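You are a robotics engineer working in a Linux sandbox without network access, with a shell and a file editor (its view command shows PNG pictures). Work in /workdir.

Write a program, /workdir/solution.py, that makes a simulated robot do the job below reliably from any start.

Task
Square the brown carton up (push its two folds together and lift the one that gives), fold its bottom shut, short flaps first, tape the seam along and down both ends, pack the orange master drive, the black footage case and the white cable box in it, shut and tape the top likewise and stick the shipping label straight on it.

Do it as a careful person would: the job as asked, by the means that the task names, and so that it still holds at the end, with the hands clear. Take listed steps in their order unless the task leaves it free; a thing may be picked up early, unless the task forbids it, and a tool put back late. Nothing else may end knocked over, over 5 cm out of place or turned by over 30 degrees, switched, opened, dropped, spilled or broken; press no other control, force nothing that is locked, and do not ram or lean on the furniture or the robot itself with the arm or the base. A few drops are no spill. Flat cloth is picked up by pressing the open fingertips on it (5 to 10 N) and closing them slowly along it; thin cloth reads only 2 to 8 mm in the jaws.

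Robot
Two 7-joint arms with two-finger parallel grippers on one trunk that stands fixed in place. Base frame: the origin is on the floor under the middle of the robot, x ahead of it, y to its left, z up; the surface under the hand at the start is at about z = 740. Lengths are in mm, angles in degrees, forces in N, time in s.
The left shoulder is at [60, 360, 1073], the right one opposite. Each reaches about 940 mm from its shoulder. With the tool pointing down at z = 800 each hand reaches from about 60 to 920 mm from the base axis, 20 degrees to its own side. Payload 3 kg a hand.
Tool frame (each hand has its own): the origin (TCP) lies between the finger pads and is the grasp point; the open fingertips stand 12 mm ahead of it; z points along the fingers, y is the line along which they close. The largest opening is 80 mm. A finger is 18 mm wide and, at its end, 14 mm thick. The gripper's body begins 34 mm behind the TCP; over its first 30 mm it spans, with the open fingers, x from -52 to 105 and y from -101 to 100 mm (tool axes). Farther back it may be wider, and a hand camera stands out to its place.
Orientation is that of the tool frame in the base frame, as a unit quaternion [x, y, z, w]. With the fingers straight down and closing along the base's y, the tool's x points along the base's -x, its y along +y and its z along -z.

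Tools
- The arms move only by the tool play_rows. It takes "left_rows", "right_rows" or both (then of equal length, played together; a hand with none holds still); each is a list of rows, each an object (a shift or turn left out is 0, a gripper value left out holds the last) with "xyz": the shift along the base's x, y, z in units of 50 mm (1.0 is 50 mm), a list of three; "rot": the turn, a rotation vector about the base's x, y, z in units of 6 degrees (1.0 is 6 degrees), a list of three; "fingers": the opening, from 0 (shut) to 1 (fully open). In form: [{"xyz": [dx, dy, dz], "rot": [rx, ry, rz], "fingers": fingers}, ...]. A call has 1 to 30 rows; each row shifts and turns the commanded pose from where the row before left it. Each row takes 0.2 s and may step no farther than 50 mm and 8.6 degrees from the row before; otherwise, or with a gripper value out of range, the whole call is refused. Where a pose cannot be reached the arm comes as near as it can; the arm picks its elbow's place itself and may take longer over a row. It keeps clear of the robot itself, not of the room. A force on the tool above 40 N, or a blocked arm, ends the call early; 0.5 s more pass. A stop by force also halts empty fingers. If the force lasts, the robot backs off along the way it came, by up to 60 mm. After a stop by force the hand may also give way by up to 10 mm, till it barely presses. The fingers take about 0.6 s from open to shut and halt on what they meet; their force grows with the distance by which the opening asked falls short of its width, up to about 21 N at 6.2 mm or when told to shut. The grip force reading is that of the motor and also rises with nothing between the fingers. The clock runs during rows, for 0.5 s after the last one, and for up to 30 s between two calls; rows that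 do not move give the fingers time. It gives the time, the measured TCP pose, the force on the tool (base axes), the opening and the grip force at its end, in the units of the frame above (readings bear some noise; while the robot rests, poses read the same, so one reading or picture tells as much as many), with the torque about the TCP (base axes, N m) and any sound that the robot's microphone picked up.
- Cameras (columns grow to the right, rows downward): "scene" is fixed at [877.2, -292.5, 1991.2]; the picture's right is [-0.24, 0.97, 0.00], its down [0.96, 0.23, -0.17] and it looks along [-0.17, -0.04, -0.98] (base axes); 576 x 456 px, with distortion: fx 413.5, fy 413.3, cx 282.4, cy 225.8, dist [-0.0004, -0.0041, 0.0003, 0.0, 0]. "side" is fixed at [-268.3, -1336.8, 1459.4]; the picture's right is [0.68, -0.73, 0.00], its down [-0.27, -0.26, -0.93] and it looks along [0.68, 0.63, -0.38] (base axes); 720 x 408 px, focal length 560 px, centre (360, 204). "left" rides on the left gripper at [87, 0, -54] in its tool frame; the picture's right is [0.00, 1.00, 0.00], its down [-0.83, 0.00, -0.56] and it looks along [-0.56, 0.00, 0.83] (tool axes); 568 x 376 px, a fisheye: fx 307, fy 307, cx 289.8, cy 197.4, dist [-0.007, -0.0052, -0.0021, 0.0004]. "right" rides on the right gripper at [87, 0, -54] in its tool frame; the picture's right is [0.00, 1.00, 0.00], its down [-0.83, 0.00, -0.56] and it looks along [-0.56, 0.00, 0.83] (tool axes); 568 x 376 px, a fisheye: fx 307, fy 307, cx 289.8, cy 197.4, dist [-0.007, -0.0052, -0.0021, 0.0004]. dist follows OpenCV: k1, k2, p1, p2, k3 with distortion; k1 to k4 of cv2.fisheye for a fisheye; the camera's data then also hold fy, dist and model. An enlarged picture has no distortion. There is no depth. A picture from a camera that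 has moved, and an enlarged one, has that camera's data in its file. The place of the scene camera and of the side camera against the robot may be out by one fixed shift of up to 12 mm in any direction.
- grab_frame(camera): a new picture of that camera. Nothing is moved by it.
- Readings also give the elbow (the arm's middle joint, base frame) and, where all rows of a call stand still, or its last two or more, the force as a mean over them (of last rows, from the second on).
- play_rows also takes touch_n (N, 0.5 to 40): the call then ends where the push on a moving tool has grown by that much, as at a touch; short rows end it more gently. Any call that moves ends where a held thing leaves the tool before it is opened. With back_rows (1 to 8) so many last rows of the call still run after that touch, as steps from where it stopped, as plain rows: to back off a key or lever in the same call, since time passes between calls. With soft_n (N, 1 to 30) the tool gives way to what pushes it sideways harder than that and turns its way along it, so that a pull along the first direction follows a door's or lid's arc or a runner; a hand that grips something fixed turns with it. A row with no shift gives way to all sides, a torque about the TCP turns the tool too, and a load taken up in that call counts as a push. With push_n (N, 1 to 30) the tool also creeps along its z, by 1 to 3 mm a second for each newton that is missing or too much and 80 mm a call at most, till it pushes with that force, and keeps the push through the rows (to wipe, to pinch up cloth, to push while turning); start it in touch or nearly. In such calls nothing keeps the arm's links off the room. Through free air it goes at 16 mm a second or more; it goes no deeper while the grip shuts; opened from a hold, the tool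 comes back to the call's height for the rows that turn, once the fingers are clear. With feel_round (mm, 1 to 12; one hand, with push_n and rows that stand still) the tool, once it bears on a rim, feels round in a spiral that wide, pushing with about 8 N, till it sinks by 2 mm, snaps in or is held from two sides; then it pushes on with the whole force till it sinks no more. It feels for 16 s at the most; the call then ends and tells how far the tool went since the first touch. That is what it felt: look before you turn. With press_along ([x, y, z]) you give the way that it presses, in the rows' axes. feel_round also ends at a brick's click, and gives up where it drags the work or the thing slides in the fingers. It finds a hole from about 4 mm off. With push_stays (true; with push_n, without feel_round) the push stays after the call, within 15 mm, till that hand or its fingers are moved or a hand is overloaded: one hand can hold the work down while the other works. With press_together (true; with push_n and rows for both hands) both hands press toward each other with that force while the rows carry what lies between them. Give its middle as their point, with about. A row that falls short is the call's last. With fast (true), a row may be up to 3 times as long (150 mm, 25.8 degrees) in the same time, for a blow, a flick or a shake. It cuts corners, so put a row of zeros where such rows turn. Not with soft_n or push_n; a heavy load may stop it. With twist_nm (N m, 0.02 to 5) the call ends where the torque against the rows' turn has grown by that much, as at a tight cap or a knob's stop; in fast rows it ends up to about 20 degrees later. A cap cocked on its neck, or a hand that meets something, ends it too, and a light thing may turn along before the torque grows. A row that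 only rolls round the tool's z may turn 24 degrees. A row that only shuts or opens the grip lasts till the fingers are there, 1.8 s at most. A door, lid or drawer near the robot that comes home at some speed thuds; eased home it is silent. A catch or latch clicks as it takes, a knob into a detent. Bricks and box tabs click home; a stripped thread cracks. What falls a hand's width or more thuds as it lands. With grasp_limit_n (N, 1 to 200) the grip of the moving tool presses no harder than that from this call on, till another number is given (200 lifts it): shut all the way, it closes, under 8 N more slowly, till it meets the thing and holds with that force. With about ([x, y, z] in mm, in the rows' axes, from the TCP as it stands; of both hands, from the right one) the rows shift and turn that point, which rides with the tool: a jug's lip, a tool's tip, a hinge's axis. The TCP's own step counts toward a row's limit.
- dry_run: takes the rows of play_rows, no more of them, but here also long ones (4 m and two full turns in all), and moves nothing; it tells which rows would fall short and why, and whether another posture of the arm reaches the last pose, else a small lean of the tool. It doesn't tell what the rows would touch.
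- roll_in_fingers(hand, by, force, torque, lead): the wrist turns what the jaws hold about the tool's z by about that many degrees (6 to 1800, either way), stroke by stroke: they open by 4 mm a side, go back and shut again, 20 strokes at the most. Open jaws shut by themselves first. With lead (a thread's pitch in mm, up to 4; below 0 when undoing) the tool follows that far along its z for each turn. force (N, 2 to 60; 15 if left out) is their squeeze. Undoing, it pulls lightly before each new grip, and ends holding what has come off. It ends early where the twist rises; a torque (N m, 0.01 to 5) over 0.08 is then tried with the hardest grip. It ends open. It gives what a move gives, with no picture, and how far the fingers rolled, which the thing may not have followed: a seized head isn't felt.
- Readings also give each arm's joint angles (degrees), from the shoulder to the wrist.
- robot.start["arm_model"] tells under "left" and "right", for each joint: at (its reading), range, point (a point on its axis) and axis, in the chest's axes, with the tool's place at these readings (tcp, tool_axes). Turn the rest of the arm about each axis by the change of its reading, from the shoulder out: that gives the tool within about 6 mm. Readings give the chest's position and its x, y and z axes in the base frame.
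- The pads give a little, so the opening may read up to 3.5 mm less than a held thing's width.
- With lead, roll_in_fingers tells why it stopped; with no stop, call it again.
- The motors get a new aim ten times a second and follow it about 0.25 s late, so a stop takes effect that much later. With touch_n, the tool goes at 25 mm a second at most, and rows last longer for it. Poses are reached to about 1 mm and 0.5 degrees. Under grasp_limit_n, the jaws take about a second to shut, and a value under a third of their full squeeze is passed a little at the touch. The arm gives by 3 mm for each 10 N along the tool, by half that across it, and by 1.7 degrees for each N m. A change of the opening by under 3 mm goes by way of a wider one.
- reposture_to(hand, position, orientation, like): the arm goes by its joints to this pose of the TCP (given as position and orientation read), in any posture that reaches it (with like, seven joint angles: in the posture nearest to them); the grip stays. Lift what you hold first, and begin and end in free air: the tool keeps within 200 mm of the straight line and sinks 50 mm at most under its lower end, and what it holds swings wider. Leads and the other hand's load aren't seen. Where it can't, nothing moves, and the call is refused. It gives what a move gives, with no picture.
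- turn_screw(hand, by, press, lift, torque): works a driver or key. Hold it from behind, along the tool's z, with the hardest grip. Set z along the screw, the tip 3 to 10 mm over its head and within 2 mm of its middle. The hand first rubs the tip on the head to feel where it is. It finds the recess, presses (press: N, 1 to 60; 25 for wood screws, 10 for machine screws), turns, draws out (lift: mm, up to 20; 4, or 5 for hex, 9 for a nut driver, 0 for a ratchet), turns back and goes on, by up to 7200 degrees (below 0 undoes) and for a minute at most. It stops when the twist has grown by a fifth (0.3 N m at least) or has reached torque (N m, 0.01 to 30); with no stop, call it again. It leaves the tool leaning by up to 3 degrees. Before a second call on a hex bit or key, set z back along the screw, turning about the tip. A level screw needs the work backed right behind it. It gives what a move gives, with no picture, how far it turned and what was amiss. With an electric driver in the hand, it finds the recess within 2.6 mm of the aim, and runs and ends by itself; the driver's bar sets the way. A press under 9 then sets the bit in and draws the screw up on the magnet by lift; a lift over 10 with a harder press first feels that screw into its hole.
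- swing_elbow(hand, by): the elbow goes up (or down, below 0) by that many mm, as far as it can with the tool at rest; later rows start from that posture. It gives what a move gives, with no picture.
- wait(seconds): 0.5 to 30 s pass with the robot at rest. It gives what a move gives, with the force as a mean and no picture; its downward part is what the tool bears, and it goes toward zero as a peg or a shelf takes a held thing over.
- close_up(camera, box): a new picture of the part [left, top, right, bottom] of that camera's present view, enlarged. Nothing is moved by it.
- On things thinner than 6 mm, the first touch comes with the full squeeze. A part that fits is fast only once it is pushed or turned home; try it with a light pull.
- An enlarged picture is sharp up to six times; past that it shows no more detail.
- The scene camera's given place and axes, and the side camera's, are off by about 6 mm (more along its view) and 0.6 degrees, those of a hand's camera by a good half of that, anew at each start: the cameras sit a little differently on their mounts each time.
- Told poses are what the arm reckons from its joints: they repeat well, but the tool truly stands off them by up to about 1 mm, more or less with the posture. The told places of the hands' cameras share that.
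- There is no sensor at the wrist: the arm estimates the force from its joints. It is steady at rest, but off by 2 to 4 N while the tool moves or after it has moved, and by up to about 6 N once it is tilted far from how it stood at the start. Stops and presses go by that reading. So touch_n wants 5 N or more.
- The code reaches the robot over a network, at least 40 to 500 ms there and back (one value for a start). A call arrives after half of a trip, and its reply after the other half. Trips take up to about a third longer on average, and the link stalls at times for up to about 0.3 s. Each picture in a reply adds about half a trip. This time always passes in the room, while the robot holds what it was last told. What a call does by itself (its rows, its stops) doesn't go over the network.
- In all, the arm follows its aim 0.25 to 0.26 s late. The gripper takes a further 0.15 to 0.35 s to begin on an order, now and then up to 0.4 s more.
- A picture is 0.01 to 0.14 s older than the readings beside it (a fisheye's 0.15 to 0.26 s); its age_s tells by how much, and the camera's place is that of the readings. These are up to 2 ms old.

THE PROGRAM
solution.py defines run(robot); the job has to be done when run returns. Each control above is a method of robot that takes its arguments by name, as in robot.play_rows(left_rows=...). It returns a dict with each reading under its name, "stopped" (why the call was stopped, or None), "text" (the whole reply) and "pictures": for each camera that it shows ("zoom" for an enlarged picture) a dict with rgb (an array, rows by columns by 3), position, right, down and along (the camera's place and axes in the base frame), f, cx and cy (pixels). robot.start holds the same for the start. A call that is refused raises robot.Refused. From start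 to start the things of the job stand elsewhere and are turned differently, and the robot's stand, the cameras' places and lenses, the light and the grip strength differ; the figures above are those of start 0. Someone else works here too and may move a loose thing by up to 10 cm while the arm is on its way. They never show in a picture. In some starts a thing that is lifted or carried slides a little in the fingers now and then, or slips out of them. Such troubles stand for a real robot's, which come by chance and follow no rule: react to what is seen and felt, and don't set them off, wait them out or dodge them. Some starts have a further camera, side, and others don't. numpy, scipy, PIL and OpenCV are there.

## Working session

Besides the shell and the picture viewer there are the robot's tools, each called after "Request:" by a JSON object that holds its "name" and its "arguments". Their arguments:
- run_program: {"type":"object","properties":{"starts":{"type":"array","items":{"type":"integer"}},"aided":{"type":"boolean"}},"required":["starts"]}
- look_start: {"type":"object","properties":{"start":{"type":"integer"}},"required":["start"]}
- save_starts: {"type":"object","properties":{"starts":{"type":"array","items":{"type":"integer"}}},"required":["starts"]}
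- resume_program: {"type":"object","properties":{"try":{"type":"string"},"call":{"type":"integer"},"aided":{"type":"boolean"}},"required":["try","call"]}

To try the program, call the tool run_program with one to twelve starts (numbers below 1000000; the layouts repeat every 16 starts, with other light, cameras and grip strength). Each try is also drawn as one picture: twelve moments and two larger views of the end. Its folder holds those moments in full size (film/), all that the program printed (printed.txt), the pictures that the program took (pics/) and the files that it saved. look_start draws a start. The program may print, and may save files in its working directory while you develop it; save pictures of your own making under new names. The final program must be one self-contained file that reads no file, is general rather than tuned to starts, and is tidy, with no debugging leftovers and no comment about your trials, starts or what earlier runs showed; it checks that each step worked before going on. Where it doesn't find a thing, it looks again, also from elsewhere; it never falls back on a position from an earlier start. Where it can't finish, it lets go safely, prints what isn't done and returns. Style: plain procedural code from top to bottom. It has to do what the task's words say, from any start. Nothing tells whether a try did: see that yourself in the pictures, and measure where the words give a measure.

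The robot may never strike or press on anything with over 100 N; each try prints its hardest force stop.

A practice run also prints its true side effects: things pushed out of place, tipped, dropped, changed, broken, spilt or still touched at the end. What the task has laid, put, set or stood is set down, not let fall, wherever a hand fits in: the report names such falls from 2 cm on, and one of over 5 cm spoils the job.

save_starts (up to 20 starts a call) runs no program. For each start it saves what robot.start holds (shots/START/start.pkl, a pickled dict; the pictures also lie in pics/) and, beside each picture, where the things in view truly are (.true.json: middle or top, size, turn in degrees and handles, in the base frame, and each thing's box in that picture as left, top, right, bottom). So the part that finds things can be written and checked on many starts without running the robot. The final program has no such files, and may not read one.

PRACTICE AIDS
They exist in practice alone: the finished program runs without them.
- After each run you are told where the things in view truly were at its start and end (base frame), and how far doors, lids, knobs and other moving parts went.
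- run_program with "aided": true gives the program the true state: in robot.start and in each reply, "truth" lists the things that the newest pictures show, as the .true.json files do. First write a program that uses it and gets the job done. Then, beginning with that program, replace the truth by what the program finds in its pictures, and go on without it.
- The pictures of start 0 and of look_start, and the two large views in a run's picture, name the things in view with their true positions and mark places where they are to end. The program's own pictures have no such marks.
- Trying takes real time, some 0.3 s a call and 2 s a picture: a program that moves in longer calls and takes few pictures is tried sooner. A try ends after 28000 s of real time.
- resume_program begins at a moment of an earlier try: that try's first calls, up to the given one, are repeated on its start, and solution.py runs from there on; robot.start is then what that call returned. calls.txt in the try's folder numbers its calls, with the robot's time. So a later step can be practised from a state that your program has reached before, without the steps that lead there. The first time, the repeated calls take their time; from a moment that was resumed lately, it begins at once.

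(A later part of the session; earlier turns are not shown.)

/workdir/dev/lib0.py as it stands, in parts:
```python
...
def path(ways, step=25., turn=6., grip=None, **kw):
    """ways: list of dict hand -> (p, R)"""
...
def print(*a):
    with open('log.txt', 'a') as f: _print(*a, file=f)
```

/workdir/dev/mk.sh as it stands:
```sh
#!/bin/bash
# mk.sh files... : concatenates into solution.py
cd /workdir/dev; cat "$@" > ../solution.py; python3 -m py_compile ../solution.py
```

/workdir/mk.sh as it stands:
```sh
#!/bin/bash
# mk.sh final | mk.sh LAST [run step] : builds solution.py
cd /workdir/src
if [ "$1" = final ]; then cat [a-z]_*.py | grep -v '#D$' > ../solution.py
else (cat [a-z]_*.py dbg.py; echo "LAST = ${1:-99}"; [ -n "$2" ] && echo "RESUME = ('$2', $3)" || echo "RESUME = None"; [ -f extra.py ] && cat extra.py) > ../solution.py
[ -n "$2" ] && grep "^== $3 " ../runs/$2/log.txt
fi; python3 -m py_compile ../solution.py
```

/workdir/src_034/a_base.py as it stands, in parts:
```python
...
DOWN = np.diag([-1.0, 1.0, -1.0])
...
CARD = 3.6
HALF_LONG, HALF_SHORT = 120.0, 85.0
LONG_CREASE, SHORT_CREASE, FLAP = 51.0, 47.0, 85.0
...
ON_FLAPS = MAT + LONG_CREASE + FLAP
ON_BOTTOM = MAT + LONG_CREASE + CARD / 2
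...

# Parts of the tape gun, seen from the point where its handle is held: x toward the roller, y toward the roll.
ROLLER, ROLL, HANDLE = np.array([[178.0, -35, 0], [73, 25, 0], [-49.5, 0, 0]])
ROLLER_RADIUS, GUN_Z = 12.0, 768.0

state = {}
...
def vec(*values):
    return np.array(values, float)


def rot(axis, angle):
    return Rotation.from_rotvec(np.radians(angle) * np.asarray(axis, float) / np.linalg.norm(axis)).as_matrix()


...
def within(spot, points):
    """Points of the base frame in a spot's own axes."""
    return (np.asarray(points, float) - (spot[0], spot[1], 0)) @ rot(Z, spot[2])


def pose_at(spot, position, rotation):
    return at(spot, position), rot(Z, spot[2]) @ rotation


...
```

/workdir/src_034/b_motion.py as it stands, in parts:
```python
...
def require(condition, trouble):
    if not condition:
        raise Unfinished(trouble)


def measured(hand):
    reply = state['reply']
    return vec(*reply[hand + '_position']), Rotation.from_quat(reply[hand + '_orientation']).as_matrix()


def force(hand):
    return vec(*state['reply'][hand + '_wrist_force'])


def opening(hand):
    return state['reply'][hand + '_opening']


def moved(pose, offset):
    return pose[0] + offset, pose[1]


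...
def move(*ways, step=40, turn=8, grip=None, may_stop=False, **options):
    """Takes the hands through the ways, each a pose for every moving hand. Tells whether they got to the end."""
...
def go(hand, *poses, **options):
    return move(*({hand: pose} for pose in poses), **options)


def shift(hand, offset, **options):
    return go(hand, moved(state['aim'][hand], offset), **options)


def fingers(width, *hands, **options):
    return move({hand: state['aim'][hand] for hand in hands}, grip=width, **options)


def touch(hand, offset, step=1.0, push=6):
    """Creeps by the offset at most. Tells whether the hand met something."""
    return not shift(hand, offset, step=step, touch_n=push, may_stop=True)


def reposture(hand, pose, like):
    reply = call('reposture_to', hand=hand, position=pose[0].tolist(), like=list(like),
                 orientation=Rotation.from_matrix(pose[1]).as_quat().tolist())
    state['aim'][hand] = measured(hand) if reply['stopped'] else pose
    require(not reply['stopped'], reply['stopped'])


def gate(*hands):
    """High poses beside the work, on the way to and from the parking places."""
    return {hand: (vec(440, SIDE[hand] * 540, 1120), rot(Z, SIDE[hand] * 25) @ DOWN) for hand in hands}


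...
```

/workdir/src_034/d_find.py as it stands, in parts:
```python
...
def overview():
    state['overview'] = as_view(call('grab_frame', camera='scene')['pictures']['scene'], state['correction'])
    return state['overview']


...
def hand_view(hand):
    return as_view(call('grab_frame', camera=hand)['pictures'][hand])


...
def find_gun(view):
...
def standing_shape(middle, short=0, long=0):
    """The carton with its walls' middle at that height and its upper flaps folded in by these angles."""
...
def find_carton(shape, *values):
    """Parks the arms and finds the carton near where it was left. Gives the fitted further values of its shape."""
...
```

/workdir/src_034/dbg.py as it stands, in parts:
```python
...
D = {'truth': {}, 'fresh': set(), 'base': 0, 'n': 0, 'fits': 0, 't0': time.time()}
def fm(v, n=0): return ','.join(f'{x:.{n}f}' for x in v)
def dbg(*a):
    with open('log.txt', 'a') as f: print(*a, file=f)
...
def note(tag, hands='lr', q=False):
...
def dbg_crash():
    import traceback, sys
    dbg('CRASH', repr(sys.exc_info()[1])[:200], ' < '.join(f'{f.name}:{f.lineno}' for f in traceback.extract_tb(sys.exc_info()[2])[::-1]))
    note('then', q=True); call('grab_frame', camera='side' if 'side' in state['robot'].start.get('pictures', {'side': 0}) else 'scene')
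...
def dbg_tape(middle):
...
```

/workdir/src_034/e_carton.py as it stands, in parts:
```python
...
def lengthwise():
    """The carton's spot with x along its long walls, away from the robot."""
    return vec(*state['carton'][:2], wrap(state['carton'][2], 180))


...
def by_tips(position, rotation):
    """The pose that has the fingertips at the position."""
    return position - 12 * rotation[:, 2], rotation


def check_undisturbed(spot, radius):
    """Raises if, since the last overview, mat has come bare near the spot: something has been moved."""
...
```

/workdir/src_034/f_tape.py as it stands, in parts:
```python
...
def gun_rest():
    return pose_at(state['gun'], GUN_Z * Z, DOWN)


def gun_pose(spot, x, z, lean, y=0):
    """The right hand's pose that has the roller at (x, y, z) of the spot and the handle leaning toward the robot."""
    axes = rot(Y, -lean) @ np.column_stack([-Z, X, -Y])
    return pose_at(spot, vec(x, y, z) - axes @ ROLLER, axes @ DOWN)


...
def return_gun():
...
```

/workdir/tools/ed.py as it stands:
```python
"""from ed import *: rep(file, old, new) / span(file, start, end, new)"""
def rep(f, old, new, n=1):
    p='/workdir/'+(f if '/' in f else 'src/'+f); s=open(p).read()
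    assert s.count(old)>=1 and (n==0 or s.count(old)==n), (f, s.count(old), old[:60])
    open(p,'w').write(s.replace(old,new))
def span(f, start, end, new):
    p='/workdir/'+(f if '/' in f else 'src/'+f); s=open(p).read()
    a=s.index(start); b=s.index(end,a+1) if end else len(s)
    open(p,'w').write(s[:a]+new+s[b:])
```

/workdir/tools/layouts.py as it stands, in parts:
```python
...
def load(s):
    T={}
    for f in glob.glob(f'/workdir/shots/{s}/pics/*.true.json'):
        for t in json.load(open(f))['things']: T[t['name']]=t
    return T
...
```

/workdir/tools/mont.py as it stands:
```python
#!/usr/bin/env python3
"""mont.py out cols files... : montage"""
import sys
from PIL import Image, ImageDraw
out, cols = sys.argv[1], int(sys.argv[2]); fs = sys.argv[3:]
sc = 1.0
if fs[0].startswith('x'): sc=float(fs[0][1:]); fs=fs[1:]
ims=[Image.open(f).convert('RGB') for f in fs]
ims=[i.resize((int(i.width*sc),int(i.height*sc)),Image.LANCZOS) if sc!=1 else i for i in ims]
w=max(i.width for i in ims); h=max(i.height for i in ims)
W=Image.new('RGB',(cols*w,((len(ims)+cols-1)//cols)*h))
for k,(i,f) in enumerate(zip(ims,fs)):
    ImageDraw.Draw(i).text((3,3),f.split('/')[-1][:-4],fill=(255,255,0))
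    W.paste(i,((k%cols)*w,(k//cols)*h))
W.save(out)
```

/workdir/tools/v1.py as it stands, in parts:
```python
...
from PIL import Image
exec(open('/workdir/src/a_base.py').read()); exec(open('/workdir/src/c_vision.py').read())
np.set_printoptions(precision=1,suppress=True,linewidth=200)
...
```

```bash
cd /workdir && d=$(ls -d runs/* | sort -V | tail -1); cat $d/log.txt | cut -c1-160; ls $d/pics; tools/mont.py pics/m.png 4 x0.7 $d/tape*.jpg $(ls $d/pics/*left.png | head -2)
```

```text
[167] 20,-55,0 rol -0.6,1.6 F-3,2,-4 T0.13 o22.0 g21 L-1,-1,10 
[168] 12,-55,0 rol 1.0,1.3 F-0,2,-4 T-0.00 o22.0 g21 L0,-1,9 
[169] 8,-55,0 rol 4.0,0.6 F0,2,-3 T-0.30 o22.0 g21 L-1,-0,9 
[170] 4,-55,0 rol 3.8,0.1 F3,2,-2 T-0.52 o22.0 g21 L-1,-1,11 
[171] 0,-55,0 rol 4.9,0.7 F1,2,-4 T-0.48 o22.4 g21 L-3,-0,11 
[172] -3,-55,0 rol 3.5,0.8 F2,3,-3 T-0.40 o23.2 g21 L-3,0,12 
[173] -6,-55,0 rol 4.1,1.0 F2,3,-3 T-0.46 o23.2 g21 L-2,-0,11 
[174] -9,-55,0 rol 4.3,0.9 F1,2,-4 T-0.39 o23.6 g21 L-2,0,12 
[175] -9,-45,0 rol 3.6,0.2 F1,3,-4 T-0.44 o23.6 g21 L-2,-0,10 
[176] -9,-35,0 rol 3.2,0.4 F1,3,-3 T-0.47 o23.6 g21 L-2,-0,10 
[177] -9,-25,0 rol 3.2,0.2 F1,2,-5 T-0.45 o23.6 g21 L-2,-1,10 
[178] -9,-15,0 rol 3.1,0.1 F2,2,-4 T-0.44 o23.6 g21 L-2,-2,11 
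[179] -9,-5,0 rol 2.9,0.9 F1,2,-4 T-0.35 o23.6 g21 L-2,-2,10 
[180] -2,6,0 rol 1.0,1.3 F-1,3,-2 T-0.05 o22.8 g21 L-3,-1,9 
[181] -6,10,0 rol 1.2,0.7 F-1,3,-2 T-0.17 o22.8 g22 L-3,-0,10 
[182] -20,9,0 rol 4.2,2.6 F2,3,0 T-0.59 o23.9 g21 L-4,-2,11 
[183] 80,9,0 rol 5.6,3.4 F3,3,2 T-0.59 o26.2 g21 L-4,-1,10 
[184] 50,9,5 rol 2.6,3.7 F-2,2,6 T-0.28 o29.3 g21 L-4,-1,9 
[185] 10,9,10 rol -0.6,2.3 F-1,2,-1 T0.08 o27.0 g21 L-3,1,8 
[189] -50,11,30 rol 1.8,1.9 F-1,0,2 T-0.18 o23.2 g21 L-2,0,10 
[191] 8,11,55 rol -0.5,0.7 F-3,3,1 T-0.03 o22.0 g21 L-1,-1,10 
[192] 0,11,58 rol -0.1,0.8 F-2,2,0 T-0.07 o22.0 g21 L-1,-1,10 
[193] -6,8,60 rol 1.5,2.7 F-2,4,2 T-0.56 o22.0 g21 L-2,-1,11 
[194] -10,2,60 rol 2.1,3.2 F-3,2,3 T-0.66 o22.8 g21 L-2,-0,11 
[196] -10,-5,60 rol 1.6,3.5 F-4,2,5 T-0.54 o23.6 g21 L-2,1,10 
[197] -6,-7,60 rol 1.3,3.3 F-3,1,5 T-0.59 o23.9 g21 L-1,-1,9 
[198] -2,-8,60 rol 1.6,3.5 F-3,3,5 T-0.57 o23.9 g21 L-2,-1,8 
[199] 2,-9,60 rol 1.5,3.7 F-3,2,4 T-0.48 o23.9 g21 L-1,-1,9 
[201] 2,-25,60 rol 2.0,3.8 F-3,2,4 T-0.62 o26.2 g21 L-1,0,10 
[202] 2,-40,60 rol 2.1,5.0 F-6,2,6 T-0.77 o28.1 g21 L-2,-1,11 
[204] 2,-56,60 rol 2.6,5.1 F-6,4,6 T-1.06 o30.8 g21 L-1,-1,9 
[205] -2,-56,50 rol 4.8,5.3 F-4,2,5 T-1.05 o31.9 g21 L-0,-1,10 
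[206] -5,-56,42 rol 6.8,5.6 F-3,2,6 T-1.20 o33.4 g21 L0,-0,10 
[207] -8,-56,35 rol 7.8,6.5 F-4,2,9 T-1.57 o35.0 g21 L-0,-2,10 
[208] -25,-56,35 rol 9.4,6.1 F-1,2,9 T-1.47 o35.0 g21 L0,0,9 
[209] -50,-56,35 rol 8.3,5.3 F-1,1,7 T-1.32 o35.3 g21 L-1,2,10 
235_left.json
235_left.png
240_left.json
240_left.png
243_left.json
243_left.png
261_right.json
261_right.png
262_zoom.json
262_zoom.png
265_right.json
265_right.png
266_zoom.json
266_zoom.png
```

View /workdir/pics/m.png

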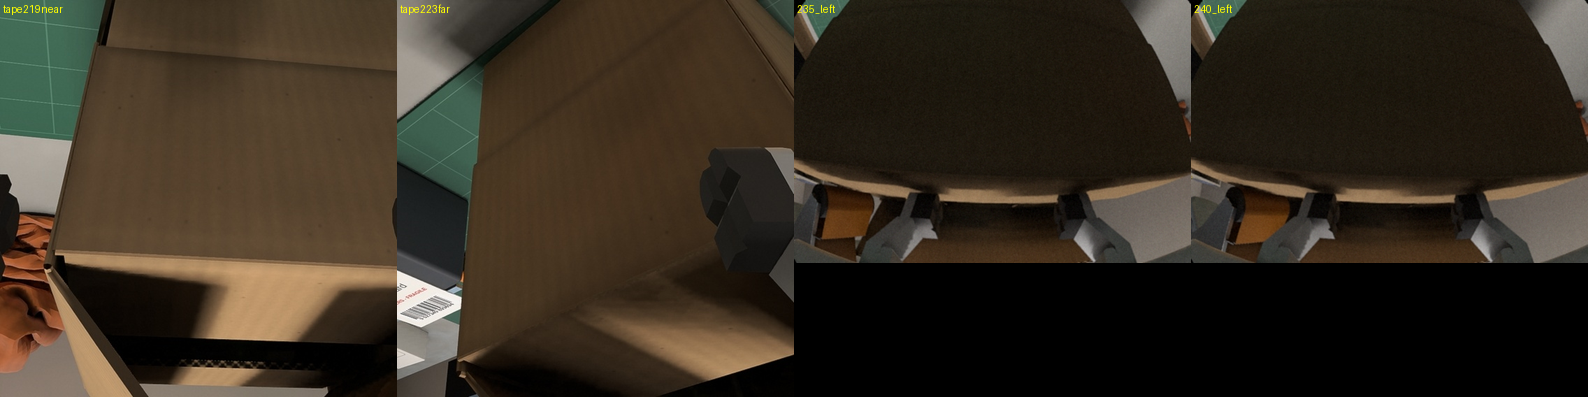

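```bash
cd /workdir
cat > src/extra.py <<'E'
def run(robot):
    saved, n = pickle.load(open('/workdir/runs/034_start1/state4.pkl', 'rb')); state.update(saved, robot=robot, reply=robot.start, heard=''); D['n'] = 159
    state['carton'] = pickle.load(open('/workdir/runs/034_start1/carton153.pkl', 'rb'))[1][:3]
    middle = ON_FLAPS; spot, top, end = lengthwise(), middle + LONG_CREASE + CARD / 2, HALF_LONG + CARD
    on_both = pose_at(spot, *by_tips(vec(-70, 0, top + 4.5), rot(Y, -30) @ DOWN))
    on_one = pose_at(spot, *by_tips(vec(0, 70, top + 4.9), rot(X, -33) @ rot(Z, -90) @ DOWN))
    state['aim'] = {'left': moved(on_both, -6 * Z), 'right': measured('right')}
    def gt():
        hand_view('right'); t = D['truth'].get('red tape gun'); dbg('  gun', t and (t['centre'], t['yaw']), 'red tape gun' in D['fresh'])
    def roller(x, z, lean, step=3):
        state['heard'] = ''
        go('right', gun_pose(spot, x, top + z, lean), step=step, turn=3); r = state['reply']
        p, R = measured('right'); g = within(spot, p + R @ DOWN.T @ ROLLER) - top * Z
        dbg(f"[{D['n']}] {x - np.sign(x) * end * (abs(x) > 100):.0f},{z},{lean} rol {g[0] - x:.1f},{g[2] - z:.1f} F{fm((force('right') @ rot(Z, spot[2]))[::2])} T{(vec(*r['right_wrist_torque']) @ rot(Z, spot[2]))[1]:.2f} o{opening('right'):.1f} L{force('left')[2]:.0f}", fm(within(spot, D['truth']['brown carton']['centre'])[:2]) if 'brown carton' in D['fresh'] else '', state['heard'])
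    try:
        go('left', moved(on_both, -8.5 * Z), step=2)
        move(gate('right'), {'right': moved(gun_rest(), 200 * Z)}, {'right': moved(gun_rest(), 50 * Z)}, grip=44)
        u = rot(Z, state['gun'][2]) @ X
        go('right', gun_rest(), step=12); gt(); fingers(28, 'right'); shift('right', 14 * u, step=2); gt(); fingers(0, 'right'); gt(); note('gun', 'r')
        ROLLER[0] -= 10; state['held']['right'] = 1; state['gun'][:2] += 10 * u[:2]
        go('right', moved(gun_rest(), 120 * Z), (vec(540, gun_rest()[0][1], GUN_Z + 330), gun_rest()[1]), step=30)
        go('right', *(gun_pose(spot, x, top + z, *r) for x, z, *r in ((-30, 60, 0, -180), (50, 40, 0), (end + 10, 22, -5), (end + 28, 0, -10), (end + 24, -52, -10))), step=25, turn=6); overview()
        for d in (18, 12, 9, 6, 3, 0, -3): roller(end + d, -52, -10, 2)
        for z in (-40, -28, -16, -5): roller(end - 3, z, -10)
        for st in ((end - 1, 6, -10), (end - 6, 11, -10), (end - 20, 11, -5), (80, 11, 0), (50, 11, 0), (10, 11, 5)): roller(*st)
        go('left', moved(on_both, 40 * Z), moved(on_both, rot(Z, spot[2]) @ (-20, 90, 50)), moved(on_one, 25 * Z), step=25)
        go('left', moved(on_one, -7 * Z), step=3)
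        for st in ((-50, 11, 25), (8 - end, 9, 50), (-end - 4, 6, 60), (-end - 16, 6, 72), (-end - 16, -2, 75), (-end - 11, -4, 75), (-end - 7, -5, 75), (-end - 3, -6, 75), (-end - 3, -20, 75), (-end - 3, -35, 75), (-end - 3, -52, 75), (-end - 5, -52, 60), (-end - 7, -52, 48), (-end - 8, -52, 35), (-end - 25, -52, 35), (-end - 50, -52, 35)):
            roller(*st)
        go('right', gun_pose(spot, -end - 55, top + 40, 28), gun_pose(spot, -100, top + 30, 0, -220), step=30, turn=6)
        shift('left', vec(0, 40, 100)); return_gun(); dbg_tape(middle)
    except Exception: dbg_crash()
E
./mk.sh 11
```

```text
(no output)
```

Request:
{"name": "resume_program", "arguments": {"try": "034_start1", "call": 159, "aided": true}}

```text
start 1: the program ran to its end; ended at 385 s after 13 calls; force stops 0; side effects: parcel back bottom is still touched; parcel front bottom is still touched; parcel gun is still touched; picture: runs/036_start1/film.png
truly, at the start (base frame, mm): brown carton middle [495.0, -250.0, 746.0], turned -14.0 degrees; orange master drive middle [476.0, -9.0, 755.0], turned -83.0 degrees; brown carton inside top [485.0, -293.0, 832.0], turned -14.0 degrees; black footage case middle [528.0, 154.0, 756.0], turned -98.0 degrees; white cable box middle [438.0, 287.0, 756.0], turned 83.0 degrees; shipping label middle [585.0, 40.0, 819.0], turned -90.0 degrees; label feeder middle [611.0, 40.0, 781.0], turned -90.0 degrees; brown carton back bottom flap middle [638.0, -382.0, 756.0], turned to 0.0 degrees (shut 90.0, open 0.0); brown carton right bottom flap middle [673.0, -386.0, 749.0], turned to -0.0 degrees (shut 90.0, open 0.0); brown carton back wall middle [660.0, -291.0, 756.0], turned to 178.0 degrees (shut 90.0, open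 0.0); brown carton front bottom flap middle [473.0, -341.0, 746.0], turned to 0.0 degrees (shut 90.0, open 0.0); brown carton left bottom flap middle [440.0, -329.0, 753.0], turned to 0.0 degrees (shut 90.0, open 0.0); green packing mat middle [495.0, -270.0, 742.0], turned -90.0 degrees; brown carton left wall middle [461.0, -242.0, 753.0], turned to 2.0 degrees (shut 90.0, open 0.0); brown carton back top flap middle [683.0, -200.0, 756.0], turned to 0.0 degrees (shut 90.0, open 0.0); red tape gun middle [504.0, -616.0, 773.0], turned 10.0 degrees
truly, at the end (base frame, mm): brown carton middle [583.0, -355.0, 880.0], turned 10.0 degrees; orange master drive middle [444.0, 46.0, 755.0], turned -83.0 degrees; brown carton inside top [567.0, -269.0, 925.0], turned 10.0 degrees; black footage case middle [528.0, 154.0, 756.0], turned -98.0 degrees; white cable box middle [438.0, 287.0, 756.0], turned 83.0 degrees; shipping label middle [585.0, 40.0, 819.0], turned -90.0 degrees; brown carton left bottom flap middle [492.0, -284.0, 927.0], turned to 89.7 degrees (shut 90.0, open 0.0); red tape gun middle [789.0, -235.0, 1059.0], turned -179.0 degrees; brown carton left wall middle [449.0, -290.0, 880.0], turned to 88.5 degrees (shut 90.0, open 0.0); brown carton front bottom flap middle [575.0, -312.0, 931.0], turned to 89.6 degrees (shut 90.0, open 0.0); brown carton back bottom flap middle [563.0, -226.0, 931.0], turned to 89.5 degrees (shut 90.0, open 0.0); brown carton back wall middle [556.0, -183.0, 880.0], turned to 91.5 degrees (shut 90.0, open 0.0); brown carton right bottom flap middle [646.0, -254.0, 927.0], turned to 89.7 degrees (shut 90.0, open 0.0); brown carton left top flap middle [449.0, -290.0, 791.0], turned to 0.3 degrees (shut 90.0, open 0.0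); brown carton front top flap middle [583.0, -355.0, 787.0], turned to -0.2 degrees (shut 90.0, open 0.0); brown carton back top flap middle [556.0, -184.0, 787.0], turned to 1.2 degrees (shut 90.0, open 0.0)
truly, parts that move: brown carton back bottom flap turns from 90 (shut) to 0 (open) degrees: 0 at the start, 0 to 90.3 on the way, 89.5 at the end; brown carton right bottom flap turns from 90 (shut) to 0 (open) degrees: -0 at the start, -0.1 to 155.8 on the way, 89.7 at the end; brown carton back wall turns from 90 (shut) to 0 (open) degrees: 178 at the start, 47.7 to 178 on the way, 91.5 at the end; brown carton front bottom flap turns from 90 (shut) to 0 (open) degrees: 0 at the start, -0.3 to 90.3 on the way, 89.6 at the end; brown carton left bottom flap turns from 90 (shut) to 0 (open) degrees: 0 at the start, 0 to 154.7 on the way, 89.7 at the end; brown carton left wall turns from 90 (shut) to 0 (open) degrees: 2 at the start, 2 to 132.3 on the way, 88.5 at the end; brown carton back top flap turns from 90 (shut) to 0 (open) degrees: 0 at the start, 0 to 1.2 on the way, 1.2 at the end; brown carton left top flap turns from 90 (shut) to 0 (open) degrees: 0 at the start, 0 to 0.3 on the way, 0.3 at the end
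```

```bash
cd /workdir && d=$(ls -d runs/* | sort -V | tail -1); cat $d/log.txt | cut -c1-160; tools/mont.py pics/m.png 4 x0.7 $d/tape*.jpg $(ls $d/pics/*right.png | sed -n '1p;3p')
```

```text
  gun ([504.0, -616.0, 773.0], 10.0) True
  gun ([507.0, -615.0, 773.0], 10.0) True
  gun ([507.0, -616.0, 773.0], 10.0) True
[168] gun |r 483,-638,768 F1,0,1 o22 bb90 fb90 lb90 rb90 
   [171] extra {'the right upper arm leant on something, up to 19 N': ''}
   [171] STOP stopped in row 8 (right hand): the arm was blocked (upper arm on the other arm); the commanded pose is now the measured 
CRASH Unfinished('stopped in row 8 (right hand): the arm was blocked (upper arm on the other arm); the commanded pose is now the measured one') require:106 < mo
[171] then |l 493,-283,948 d1,1,9 F-1,0,7 o59 q60,44,1,75,-36,56,90 |r 777,-234,1089 F-4,2,-3 o22 q-21,53,23,64,67,98,77 bb90 fb90 lb90 rb90 
Traceback (most recent call last):
  File "/workdir/tools/mont.py", line 8, in <module>
    ims=[Image.open(f).convert('RGB') for f in fs]
         ~~~~~~~~~~^^^
    fp = builtins.open(filename, "rb")
FileNotFoundError: [Errno 2] No such file or directory: 'runs/036_start1/tape*.jpg'
```

View /workdir/pics/m.png

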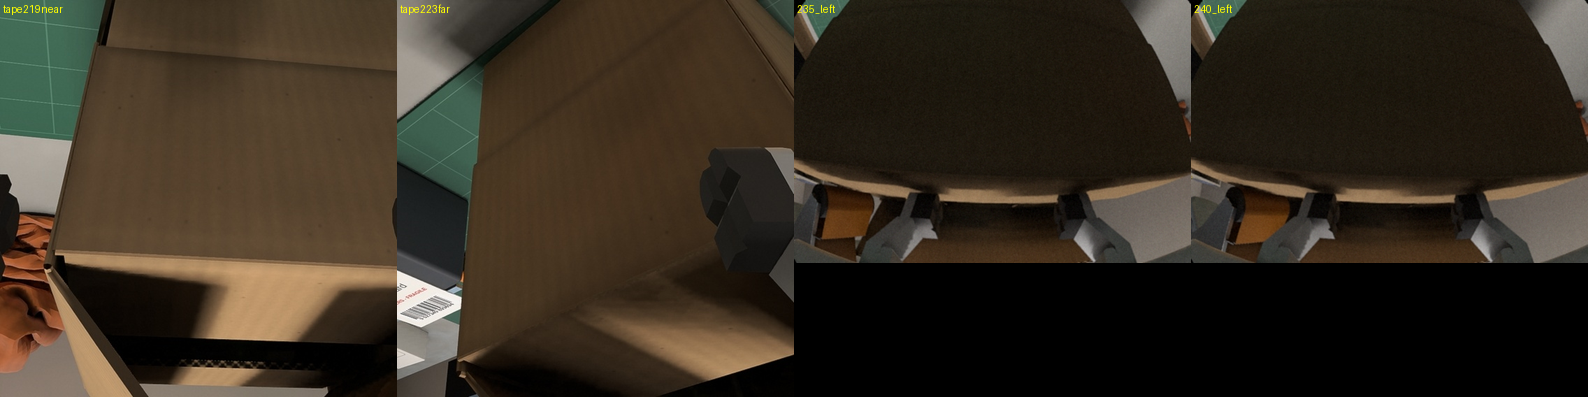

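```bash
cd /workdir && PYTHONPATH=tools python3 - <<'E'
from ed import *
rep('extra.py',"        go('left', moved(on_both, -8.5 * Z), step=2)\n","""        go('left', moved(on_both, 80 * Z), step=20)
        on_both = pose_at(spot, *by_tips(vec(-65, 0, top + 4.5), rot(Z, -35) @ rot(Y, -30) @ DOWN))
        go('left', moved(on_both, 80 * Z), grip=76); go('left', moved(on_both, -8.5 * Z), step=6); note('held', 'l', q=True)
""")
rep('extra.py',"ROLLER[0] -= 10;","ROLLER[0] -= 10.8;")
E
./mk.sh 11; rm pics/m.png
```

```text
(no output)
```

Request:
{"name": "resume_program", "arguments": {"try": "034_start1", "call": 159, "aided": true}}

```text
start 1: the program ran to its end; ended at 512 s after 68 calls; force stops 0; side effects: none; picture: runs/037_start1/film.png
truly, at the start (base frame, mm): brown carton middle [495.0, -250.0, 746.0], turned -14.0 degrees; orange master drive middle [476.0, -9.0, 755.0], turned -83.0 degrees; brown carton inside top [485.0, -293.0, 832.0], turned -14.0 degrees; black footage case middle [528.0, 154.0, 756.0], turned -98.0 degrees; white cable box middle [438.0, 287.0, 756.0], turned 83.0 degrees; shipping label middle [585.0, 40.0, 819.0], turned -90.0 degrees; label feeder middle [611.0, 40.0, 781.0], turned -90.0 degrees; brown carton back bottom flap middle [638.0, -382.0, 756.0], turned to 0.0 degrees (shut 90.0, open 0.0); brown carton right bottom flap middle [673.0, -386.0, 749.0], turned to -0.0 degrees (shut 90.0, open 0.0); brown carton back wall middle [660.0, -291.0, 756.0], turned to 178.0 degrees (shut 90.0, open 0.0); brown carton front bottom flap middle [473.0, -341.0, 746.0], turned to 0.0 degrees (shut 90.0, open 0.0); brown carton left bottom flap middle [440.0, -329.0, 753.0], turned to 0.0 degrees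 (shut 90.0, open 0.0); green packing mat middle [495.0, -270.0, 742.0], turned -90.0 degrees; brown carton left wall middle [461.0, -242.0, 753.0], turned to 2.0 degrees (shut 90.0, open 0.0); brown carton back top flap middle [683.0, -200.0, 756.0], turned to 0.0 degrees (shut 90.0, open 0.0); red tape gun middle [504.0, -616.0, 773.0], turned 10.0 degrees
truly, at the end (base frame, mm): brown carton middle [586.0, -350.0, 880.0], turned 12.0 degrees; orange master drive middle [444.0, 46.0, 755.0], turned -83.0 degrees; brown carton inside top [568.0, -265.0, 925.0], turned 12.0 degrees; black footage case middle [528.0, 154.0, 756.0], turned -98.0 degrees; white cable box middle [438.0, 287.0, 756.0], turned 83.0 degrees; shipping label middle [585.0, 40.0, 819.0], turned -90.0 degrees; brown carton right bottom flap middle [647.0, -247.0, 927.0], turned to 90.0 degrees (shut 90.0, open 0.0); brown carton right wall middle [690.0, -239.0, 880.0], turned to 88.2 degrees (shut 90.0, open 0.0); brown carton front bottom flap middle [577.0, -308.0, 931.0], turned to 90.2 degrees (shut 90.0, open 0.0); brown carton back bottom flap middle [564.0, -222.0, 931.0], turned to 90.2 degrees (shut 90.0, open 0.0); brown carton right top flap middle [690.0, -239.0, 791.0], turned to 0.0 degrees (shut 90.0, open 0.0); brown carton back wall middle [555.0, -179.0, 880.0], turned to 91.8 degrees (shut 90.0, open 0.0); brown carton left bottom flap middle [494.0, -283.0, 927.0], turned to 90.0 degrees (shut 90.0, open 0.0); brown carton front top flap middle [586.0, -349.0, 787.0], turned to 1.1 degrees (shut 90.0, open 0.0); brown carton left wall middle [451.0, -290.0, 880.0], turned to 88.2 degrees (shut 90.0, open 0.0); orange crew t-shirt middle [977.0, -435.0, 781.0], its own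 corners (two of the hem, then the upper outer ends) [[933.0, -571.0, 742.0], [959.0, -435.0, 741.0], [1054.0, -521.0, 743.0], [898.0, -505.0, 741.0]], the middle of its top edge [986.0, -295.0, 749.0], 13% lying open
truly, parts that move: brown carton back bottom flap turns from 90 (shut) to 0 (open) degrees: 0 at the start, 0 to 90.3 on the way, 90.2 at the end; brown carton right bottom flap turns from 90 (shut) to 0 (open) degrees: -0 at the start, -0 to 90.1 on the way, 90 at the end; brown carton back wall turns from 90 (shut) to 0 (open) degrees: 178 at the start, 91.4 to 178 on the way, 91.8 at the end; brown carton front bottom flap turns from 90 (shut) to 0 (open) degrees: 0 at the start, 0 to 90.3 on the way, 90.2 at the end; brown carton left bottom flap turns from 90 (shut) to 0 (open) degrees: 0 at the start, 0 to 90 on the way, 90 at the end; brown carton left wall turns from 90 (shut) to 0 (open) degrees: 2 at the start, 2 to 88.6 on the way, 88.2 at the end; brown carton back top flap turns from 90 (shut) to 0 (open) degrees: 0 at the start, 0 to 0.9 on the way, 0.9 at the end; brown carton left top flap turns from 90 (shut) to 0 (open) degrees: 0.3 at the start, 0.2 to 0.3 on the way, 0.2 at the end
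```

```bash
cd /workdir && d=$(ls -d runs/* | sort -V | tail -1); cat $d/log.txt | cut -c1-160; tools/mont.py pics/m.png 4 x0.7 $d/tape*.jpg 2>&1 | tail -1
```

```text
[162] held |l 498,-280,948 d-0,-1,9 F-3,-1,15 o75 q51,38,6,90,-38,31,60 bb90 fb90 lb90 rb90 rw88 
  gun ([504.0, -616.0, 773.0], 10.0) True
  gun ([506.0, -615.0, 773.0], 10.0) True
  gun ([507.0, -616.0, 773.0], 10.0) True
[170] gun |r 483,-639,768 F-0,-2,0 o22 bb90 fb90 lb90 rb90 rw88 
[175] 18,-52,-10 rol -0.9,1.8 F-2,-3 T0.08 o22.0 L14 -1,-85 
[176] 12,-52,-10 rol 0.3,1.7 F-1,-4 T-0.05 o22.0 L15 -1,-85 
[177] 9,-52,-10 rol 1.7,1.4 F1,-3 T-0.48 o22.0 L14 -1,-85 
[178] 6,-52,-10 rol 1.7,1.2 F1,-4 T-0.44 o22.4 L14 -1,-85 
[179] 3,-52,-10 rol 1.4,1.0 F2,-2 T-0.37 o22.4 L14 -1,-85 
[180] 0,-52,-10 rol 1.6,0.9 F1,-4 T-0.43 o22.8 L14 -1,-85 
[181] -3,-52,-10 rol 2.5,1.4 F2,-3 T-0.56 o23.2 L15 -1,-85 
[182] -3,-40,-10 rol 1.3,0.4 F2,-4 T-0.49 o23.2 L16 -1,-85 rip
[183] -3,-28,-10 rol 1.3,1.3 F1,-4 T-0.27 o23.2 L16 -1,-85 
[184] -3,-16,-10 rol 1.2,0.7 F0,-4 T-0.39 o23.2 L16 -1,-85 rip
[185] -3,-5,-10 rol 1.1,1.5 F0,-4 T-0.49 o23.2 L16 -1,-85 
[186] -1,6,-10 rol -1.7,2.3 F-1,-3 T-0.08 o23.2 L14 -1,-85 
[187] -6,11,-10 rol -1.3,2.5 F-1,-0 T-0.07 o23.2 L14 -1,-85 
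[188] -20,11,-5 rol 3.8,2.8 F5,1 T-0.85 o23.9 L14 -2,-84 rip
[189] 80,11,0 rol 5.5,3.8 F6,1 T-1.15 o26.6 L16 -2,-85 
[190] 50,11,0 rol 7.0,3.6 F5,4 T-1.56 o31.2 L15 -2,-85 
[191] 10,11,5 rol 0.3,5.4 F-2,7 T-0.36 o31.5 L13 -2,-85 rip
[195] -50,11,25 rol -0.7,2.1 F-1,2 T-0.06 o24.3 L13 -2,-86 rip, rip, rip, riprip, rip
[197] 8,9,50 rol 1.7,3.2 F-3,-0 T-0.03 o22.4 L15 -2,-86 rip, riprip
[198] -4,6,60 rol 1.4,3.9 F-3,2 T-0.41 o22.4 L16 -2,-86 rip
[199] -16,6,72 rol -1.0,0.6 F-5,-2 T0.33 o22.0 L13 -2,-86 
[200] -16,-2,75 rol -0.4,5.6 F-10,5 T-0.49 o22.0 L12 -1,-85 
[201] -11,-4,75 rol -0.9,6.6 F-11,7 T-0.45 o22.4 L13 -1,-85 
[202] -7,-5,75 rol -0.9,6.5 F-14,8 T-0.49 o22.4 L13 4,-84 
[203] -3,-6,75 rol 1.2,5.8 F-5,4 T-0.67 o23.2 L13 7,-83 
[204] -3,-20,75 rol 1.9,6.0 F-4,4 T-0.65 o25.1 L12 7,-83 
[205] -3,-35,75 rol 2.0,6.6 F-4,5 T-0.86 o27.0 L11 7,-83 
[206] -3,-52,75 rol 2.6,7.6 F-4,4 T-0.98 o29.3 L12 6,-83 
[207] -5,-52,60 rol 3.4,8.1 F-3,6 T-0.89 o30.4 L13 6,-83 
[208] -7,-52,48 rol 7.1,11.3 F-4,10 T-1.68 o31.5 L14 6,-83 
[209] -8,-52,35 rol 9.9,12.3 F-7,13 T-1.72 o35.0 L13 6,-83 
[210] -25,-52,35 rol 9.9,10.6 F-2,9 T-1.70 o35.3 L13 6,-83 
[211] -50,-52,35 rol 10.0,10.4 F-1,9 T-1.74 o35.3 L13 5,-84 
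   [212] extra {'heard': 'snap'}
```

View /workdir/pics/m.png

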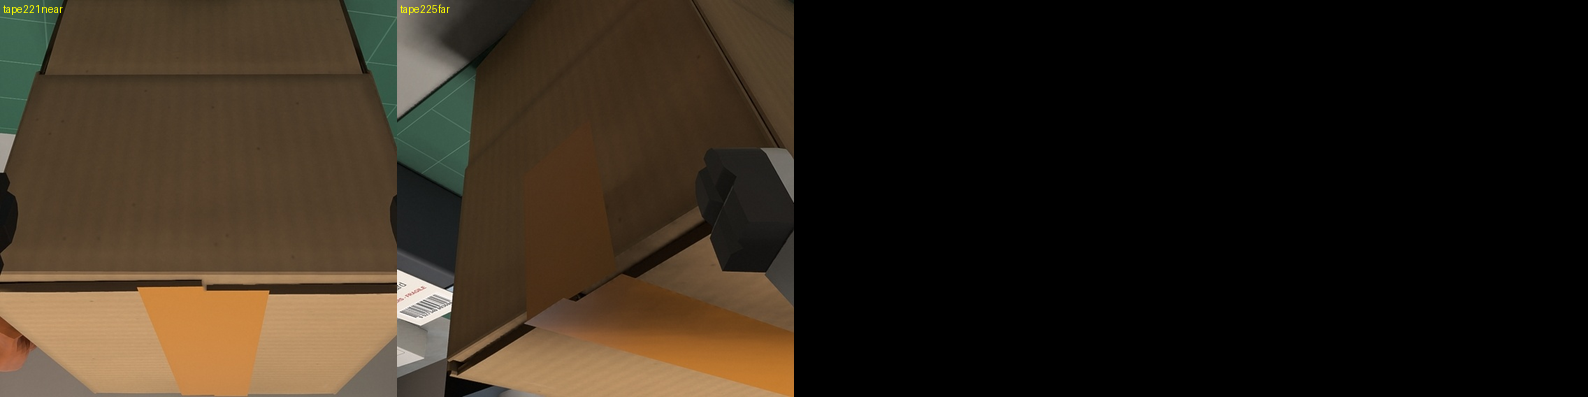

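```bash
cd /workdir
python3 - <<'E'
import sys; sys.path.insert(0,'tools'); import layouts,glob
print(layouts.load(1)['red tape gun']); print([s for s in range(16) if glob.glob(f'shots/{s}/pics/*side.png')])
E
```

```text
{'name': 'red tape gun', 'centre': [504.0, -616.0, 773.0], 'size': [307.0, 125.0, 58.0], 'yaw': 10.0, 'tilt': 0, 'foot_top_z': [744.0, 802.0], 'handles': [[415.0, -649.0, 773.0]]}
[0, 1, 2, 3, 4, 5, 6, 7, 8, 9, 10, 11, 12, 13, 14, 15]
```

```bash
cd /workdir && rm src/extra.py && cat > src/f_tape.py <<'E'

# ---------------------------------------------------------------- taping

def gun_rest():
    return pose_at(state['gun'], (GUN_GRIP, 0, GUN_Z), DOWN)


def take_gun():
    """Grasps the handle with one finger up against the roll, which keeps the gun from turning in the jaws."""
    beside = pose_at(state['gun'], (-3, 0, GUN_Z), DOWN)
    move(gate('right'), {'right': moved(beside, 200 * Z)}, {'right': moved(beside, 50 * Z)}, grip=46)
    check_undisturbed(state['gun'], 160)
    go('right', beside, step=12)
    fingers(28, 'right')
    go('right', pose_at(state['gun'], (GUN_GRIP + 3, 0, GUN_Z), DOWN), step=2)
    fingers(0, 'right')
    note('gun', 'r'); dbg_gun()  #D
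    require(17 < opening('right') < 27, 'the tape gun is not in the hand')
    state['held']['right'] = gun_rest()
    go('right', moved(gun_rest(), 120 * Z), (vec(540, gun_rest()[0][1], GUN_Z + 330), gun_rest()[1]), step=30)


def return_gun():
    reposture('right', moved(gun_rest(), 300 * Z), (-17, 19, -11, 121, 6, 40, -42))
    go('right', moved(gun_rest(), 15 * Z), step=30)
    touch('right', -15 * Z, step=1.5)
    fingers(46, 'right')
    del state['held']['right']
    go('right', pose_at(state['gun'], (0, 0, GUN_Z + 5), DOWN), moved(gun_rest(), 200 * Z), step=25)


def tape_seam(middle):
    """Holds the long flaps shut with the left hand, and rolls tape up the far end, along the seam and down the near end."""
    find_carton(standing_shape(middle, 90, 55), 0)
    find_gun(overview())
    spot, top, end = lengthwise(), middle + LONG_CREASE + CARD / 2, HALF_LONG + CARD
    on_both = pose_at(spot, *by_tips(vec(-68, 0, top + 4.5), rot(Z, -35) @ rot(Y, -30) @ DOWN))
    on_one = pose_at(spot, *by_tips(vec(0, 70, top + 4.9), rot(X, -33) @ rot(Z, -90) @ DOWN))
    reach = ROLLER - GUN_GRIP * X

    def gun_pose(x, z, lean, y=0):
        """The pose that has the roller's axle at x along the seam and z above the top, the handle leaning toward the robot."""
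        axes = rot(Y, -lean) @ np.column_stack([-Z, X, -Y])
        return pose_at(spot, vec(x, y, top + z) - axes @ reach, axes @ DOWN)

    def roller(*stages, **options):
        if DETAIL: return dbg_roller(stages, options, gun_pose, spot, top, reach)  #D
        go('right', *(gun_pose(*stage) for stage in stages), **options)

    move(gate('left'), step=49, grip=76)
    reposture('left', moved(on_both, 150 * Z), (45, 30, 10, 85, -35, 45, 55))
    go('left', moved(on_both, 70 * Z))
    go('left', moved(on_both, -8.5 * Z), step=6)
    note('held', 'l', q=True)  #D
    take_gun()
    roller((-20, 70, 0, -180), (60, 50, 0), (end + 10, 35, 0), (end + 32, 10, -4), (end + 24, -54, -4), step=25, turn=6)
    state['heard'] = ''
    for depth in (7, 14, 22, 32):
        roller((end - depth, -54, -4), (end - depth, -44, -4), step=3)
        if 'rip' in state['heard']:
            break
    note(f'pressed {depth}', q=True)  #D
    roller((end - depth, -14, -4), (end + 8, -6, -2), step=4)
    roller((end + 13, 6, 12), (end + 12, 9, 30), (end, 16, 35), (end - 14, 7, 35), step=4, turn=4)
    roller((70, 7, 30), (15, 10, 12), step=6)
    note('mid')  #D
    reach[0] += measured('right')[0][2] - gun_pose(15, ROLLER_RADIUS, 12)[0][2]
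    dbg('   reach', reach)  #D
    go('left', moved(on_both, 40 * Z), moved(on_both, rot(Z, spot[2]) @ (-20, 90, 50)), moved(on_one, 25 * Z), step=25)
    go('left', moved(on_one, -8 * Z), step=3)
    note('side', q=True)  #D
    roller((-40, 8, 30), (10 - end, 7, 45), step=6, turn=3)
    roller((-end - 6, 13, 55), (-end - 17, 5, 72), (-end - 17, -9, 77), step=4, turn=4)
    roller((-end - 5, -10, 77), step=2)
    note('near', q=True)  #D
    roller((-end - 5, -30, 77), (-end - 5, -52, 77), step=4)
    roller((-end - 7, -54, 60), (-end - 8, -54, 45), (-end - 9, -54, 30), step=6, turn=3)
    note('cut')  #D
    roller((-end - 50, -54, 30), step=6)
    roller((-end - 55, 40, 28), (-100, 30, 0, -220), step=30, turn=6)
    laid, cut = state['heard'].count('rip'), 'snap' in state['heard']
    dbg('rips', laid, cut)  #D
    shift('left', vec(0, 40, 100))
    return_gun()
    dbg_tape(middle)  #D
    require(laid >= 12 and cut, 'the tape did not run')


def tape_bottom():
    tape_seam(ON_FLAPS)


def tape_top():
    tape_seam(ON_BOTTOM)

E
PYTHONPATH=tools python3 - <<'E'
from ed import *
rep('a_base.py',"ROLLER_RADIUS, GUN_Z = 12.0, 768.0","ROLLER_RADIUS, GUN_GRIP, GUN_Z = 12.0, 11.0, 768.0")
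rep('a_base.py',"seen from the point where its handle is held","seen from a point on its handle")
E
cat >> src/dbg.py <<'E'
DETAIL = False
def dbg_gun(say=True):
    if not DETAIL: return ''
    if say: hand_view('right')
    t = D['truth'].get('red tape gun')
    if 'red tape gun' not in D['fresh']: return ''
    p, R = measured('right'); c, h = ((np.array(v) - p) @ R @ DOWN for v in (t['centre'], t['handles'][0]))
    s = f"g{fm(c)} a{np.degrees(np.arctan2(*(c - h)[1::-1])) - 10.3:.0f},{np.degrees(np.arctan2(*(c - h)[2::-2])):.0f}"
    if say: dbg('  ', s)
    return s
def dbg_roller(stages, options, gun_pose, spot, top, reach):
    for st in stages:
        n = len(state['heard']); x, z, lean = st[:3]
        go('right', gun_pose(*st), **options); r = state['reply']
        p, R = measured('right'); g = within(spot, p + R @ DOWN.T @ reach) - top * Z
        if options['step'] < 20 or st is stages[-1]:
            dbg(f"[{D['n']}] {x - np.sign(x) * 123.6 * (abs(x) > 90):.0f},{z},{lean} d{g[0] - x:.1f},{g[2] - z:.1f} F{fm((force('right') @ rot(Z, spot[2]))[::2])} T{(vec(*r['right_wrist_torque']) @ rot(Z, spot[2]))[1]:.2f} o{opening('right'):.1f}", dbg_gun(False), 'b' + fm(within(spot, D['truth']['brown carton']['centre'])[:1]) if 'brown carton' in D['fresh'] else '', state['heard'][n:])
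E
echo "DETAIL = True" > src/extra.py; ./mk.sh 4 034_start1 4
```

```text
== 4 tape the bottom [call 149] t=338.2 real=487
```

Request:
{"name": "resume_program", "arguments": {"try": "034_start1", "call": 149, "aided": true}}

```text
start 1: the program ran to its end; ended at 478 s after 64 calls; force stops 0; side effects: none; picture: runs/038_start1/film.png
truly, at the start (base frame, mm): brown carton middle [495.0, -250.0, 746.0], turned -14.0 degrees; orange master drive middle [476.0, -9.0, 755.0], turned -83.0 degrees; brown carton inside top [485.0, -293.0, 832.0], turned -14.0 degrees; black footage case middle [528.0, 154.0, 756.0], turned -98.0 degrees; white cable box middle [438.0, 287.0, 756.0], turned 83.0 degrees; shipping label middle [585.0, 40.0, 819.0], turned -90.0 degrees; label feeder middle [611.0, 40.0, 781.0], turned -90.0 degrees; brown carton back bottom flap middle [638.0, -382.0, 756.0], turned to 0.0 degrees (shut 90.0, open 0.0); brown carton right bottom flap middle [673.0, -386.0, 749.0], turned to -0.0 degrees (shut 90.0, open 0.0); brown carton back wall middle [660.0, -291.0, 756.0], turned to 178.0 degrees (shut 90.0, open 0.0); brown carton front bottom flap middle [473.0, -341.0, 746.0], turned to 0.0 degrees (shut 90.0, open 0.0); brown carton left bottom flap middle [440.0, -329.0, 753.0], turned to 0.0 degrees (shut 90.0, open 0.0); green packing mat middle [495.0, -270.0, 742.0], turned -90.0 degrees; brown carton left wall middle [461.0, -242.0, 753.0], turned to 2.0 degrees (shut 90.0, open 0.0); brown carton back top flap middle [683.0, -200.0, 756.0], turned to 0.0 degrees (shut 90.0, open 0.0); red tape gun middle [504.0, -616.0, 773.0], turned 10.0 degrees
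truly, at the end (base frame, mm): brown carton middle [582.0, -351.0, 880.0], turned 11.0 degrees; orange master drive middle [444.0, 46.0, 755.0], turned -83.0 degrees; brown carton inside top [566.0, -266.0, 925.0], turned 11.0 degrees; black footage case middle [528.0, 154.0, 756.0], turned -98.0 degrees; white cable box middle [438.0, 287.0, 756.0], turned 83.0 degrees; shipping label middle [585.0, 40.0, 819.0], turned -90.0 degrees; brown carton right bottom flap middle [645.0, -249.0, 927.0], turned to 89.9 degrees (shut 90.0, open 0.0); brown carton right wall middle [688.0, -242.0, 880.0], turned to 88.3 degrees (shut 90.0, open 0.0); brown carton front bottom flap middle [574.0, -308.0, 931.0], turned to 90.2 degrees (shut 90.0, open 0.0); brown carton back bottom flap middle [562.0, -222.0, 931.0], turned to 90.1 degrees (shut 90.0, open 0.0); brown carton right top flap middle [688.0, -242.0, 791.0], turned to 0.0 degrees (shut 90.0, open 0.0); brown carton back wall middle [554.0, -179.0, 880.0], turned to 91.7 degrees (shut 90.0, open 0.0); brown carton left bottom flap middle [491.0, -281.0, 927.0], turned to 89.9 degrees (shut 90.0, open 0.0); brown carton front top flap middle [582.0, -350.0, 787.0], turned to 0.9 degrees (shut 90.0, open 0.0); brown carton back top flap middle [554.0, -181.0, 787.0], turned to 1.7 degrees (shut 90.0, open 0.0); brown carton left wall middle [448.0, -288.0, 880.0], turned to 88.3 degrees (shut 90.0, open 0.0)
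truly, parts that move: brown carton back bottom flap turns from 90 (shut) to 0 (open) degrees: 0 at the start, 0 to 90.3 on the way, 90.1 at the end; brown carton right bottom flap turns from 90 (shut) to 0 (open) degrees: -0 at the start, -0.1 to 155.8 on the way, 89.9 at the end; brown carton back wall turns from 90 (shut) to 0 (open) degrees: 178 at the start, 47.7 to 178 on the way, 91.7 at the end; brown carton front bottom flap turns from 90 (shut) to 0 (open) degrees: 0 at the start, -0.3 to 90.3 on the way, 90.2 at the end; brown carton left bottom flap turns from 90 (shut) to 0 (open) degrees: 0 at the start, 0 to 154.7 on the way, 89.9 at the end; brown carton left wall turns from 90 (shut) to 0 (open) degrees: 2 at the start, 2 to 132.3 on the way, 88.3 at the end; brown carton back top flap turns from 90 (shut) to 0 (open) degrees: 0 at the start, 0 to 1.7 on the way, 1.7 at the end; brown carton left top flap turns from 90 (shut) to 0 (open) degrees: 0 at the start, 0 to 0.3 on the way, 0.2 at the end
```

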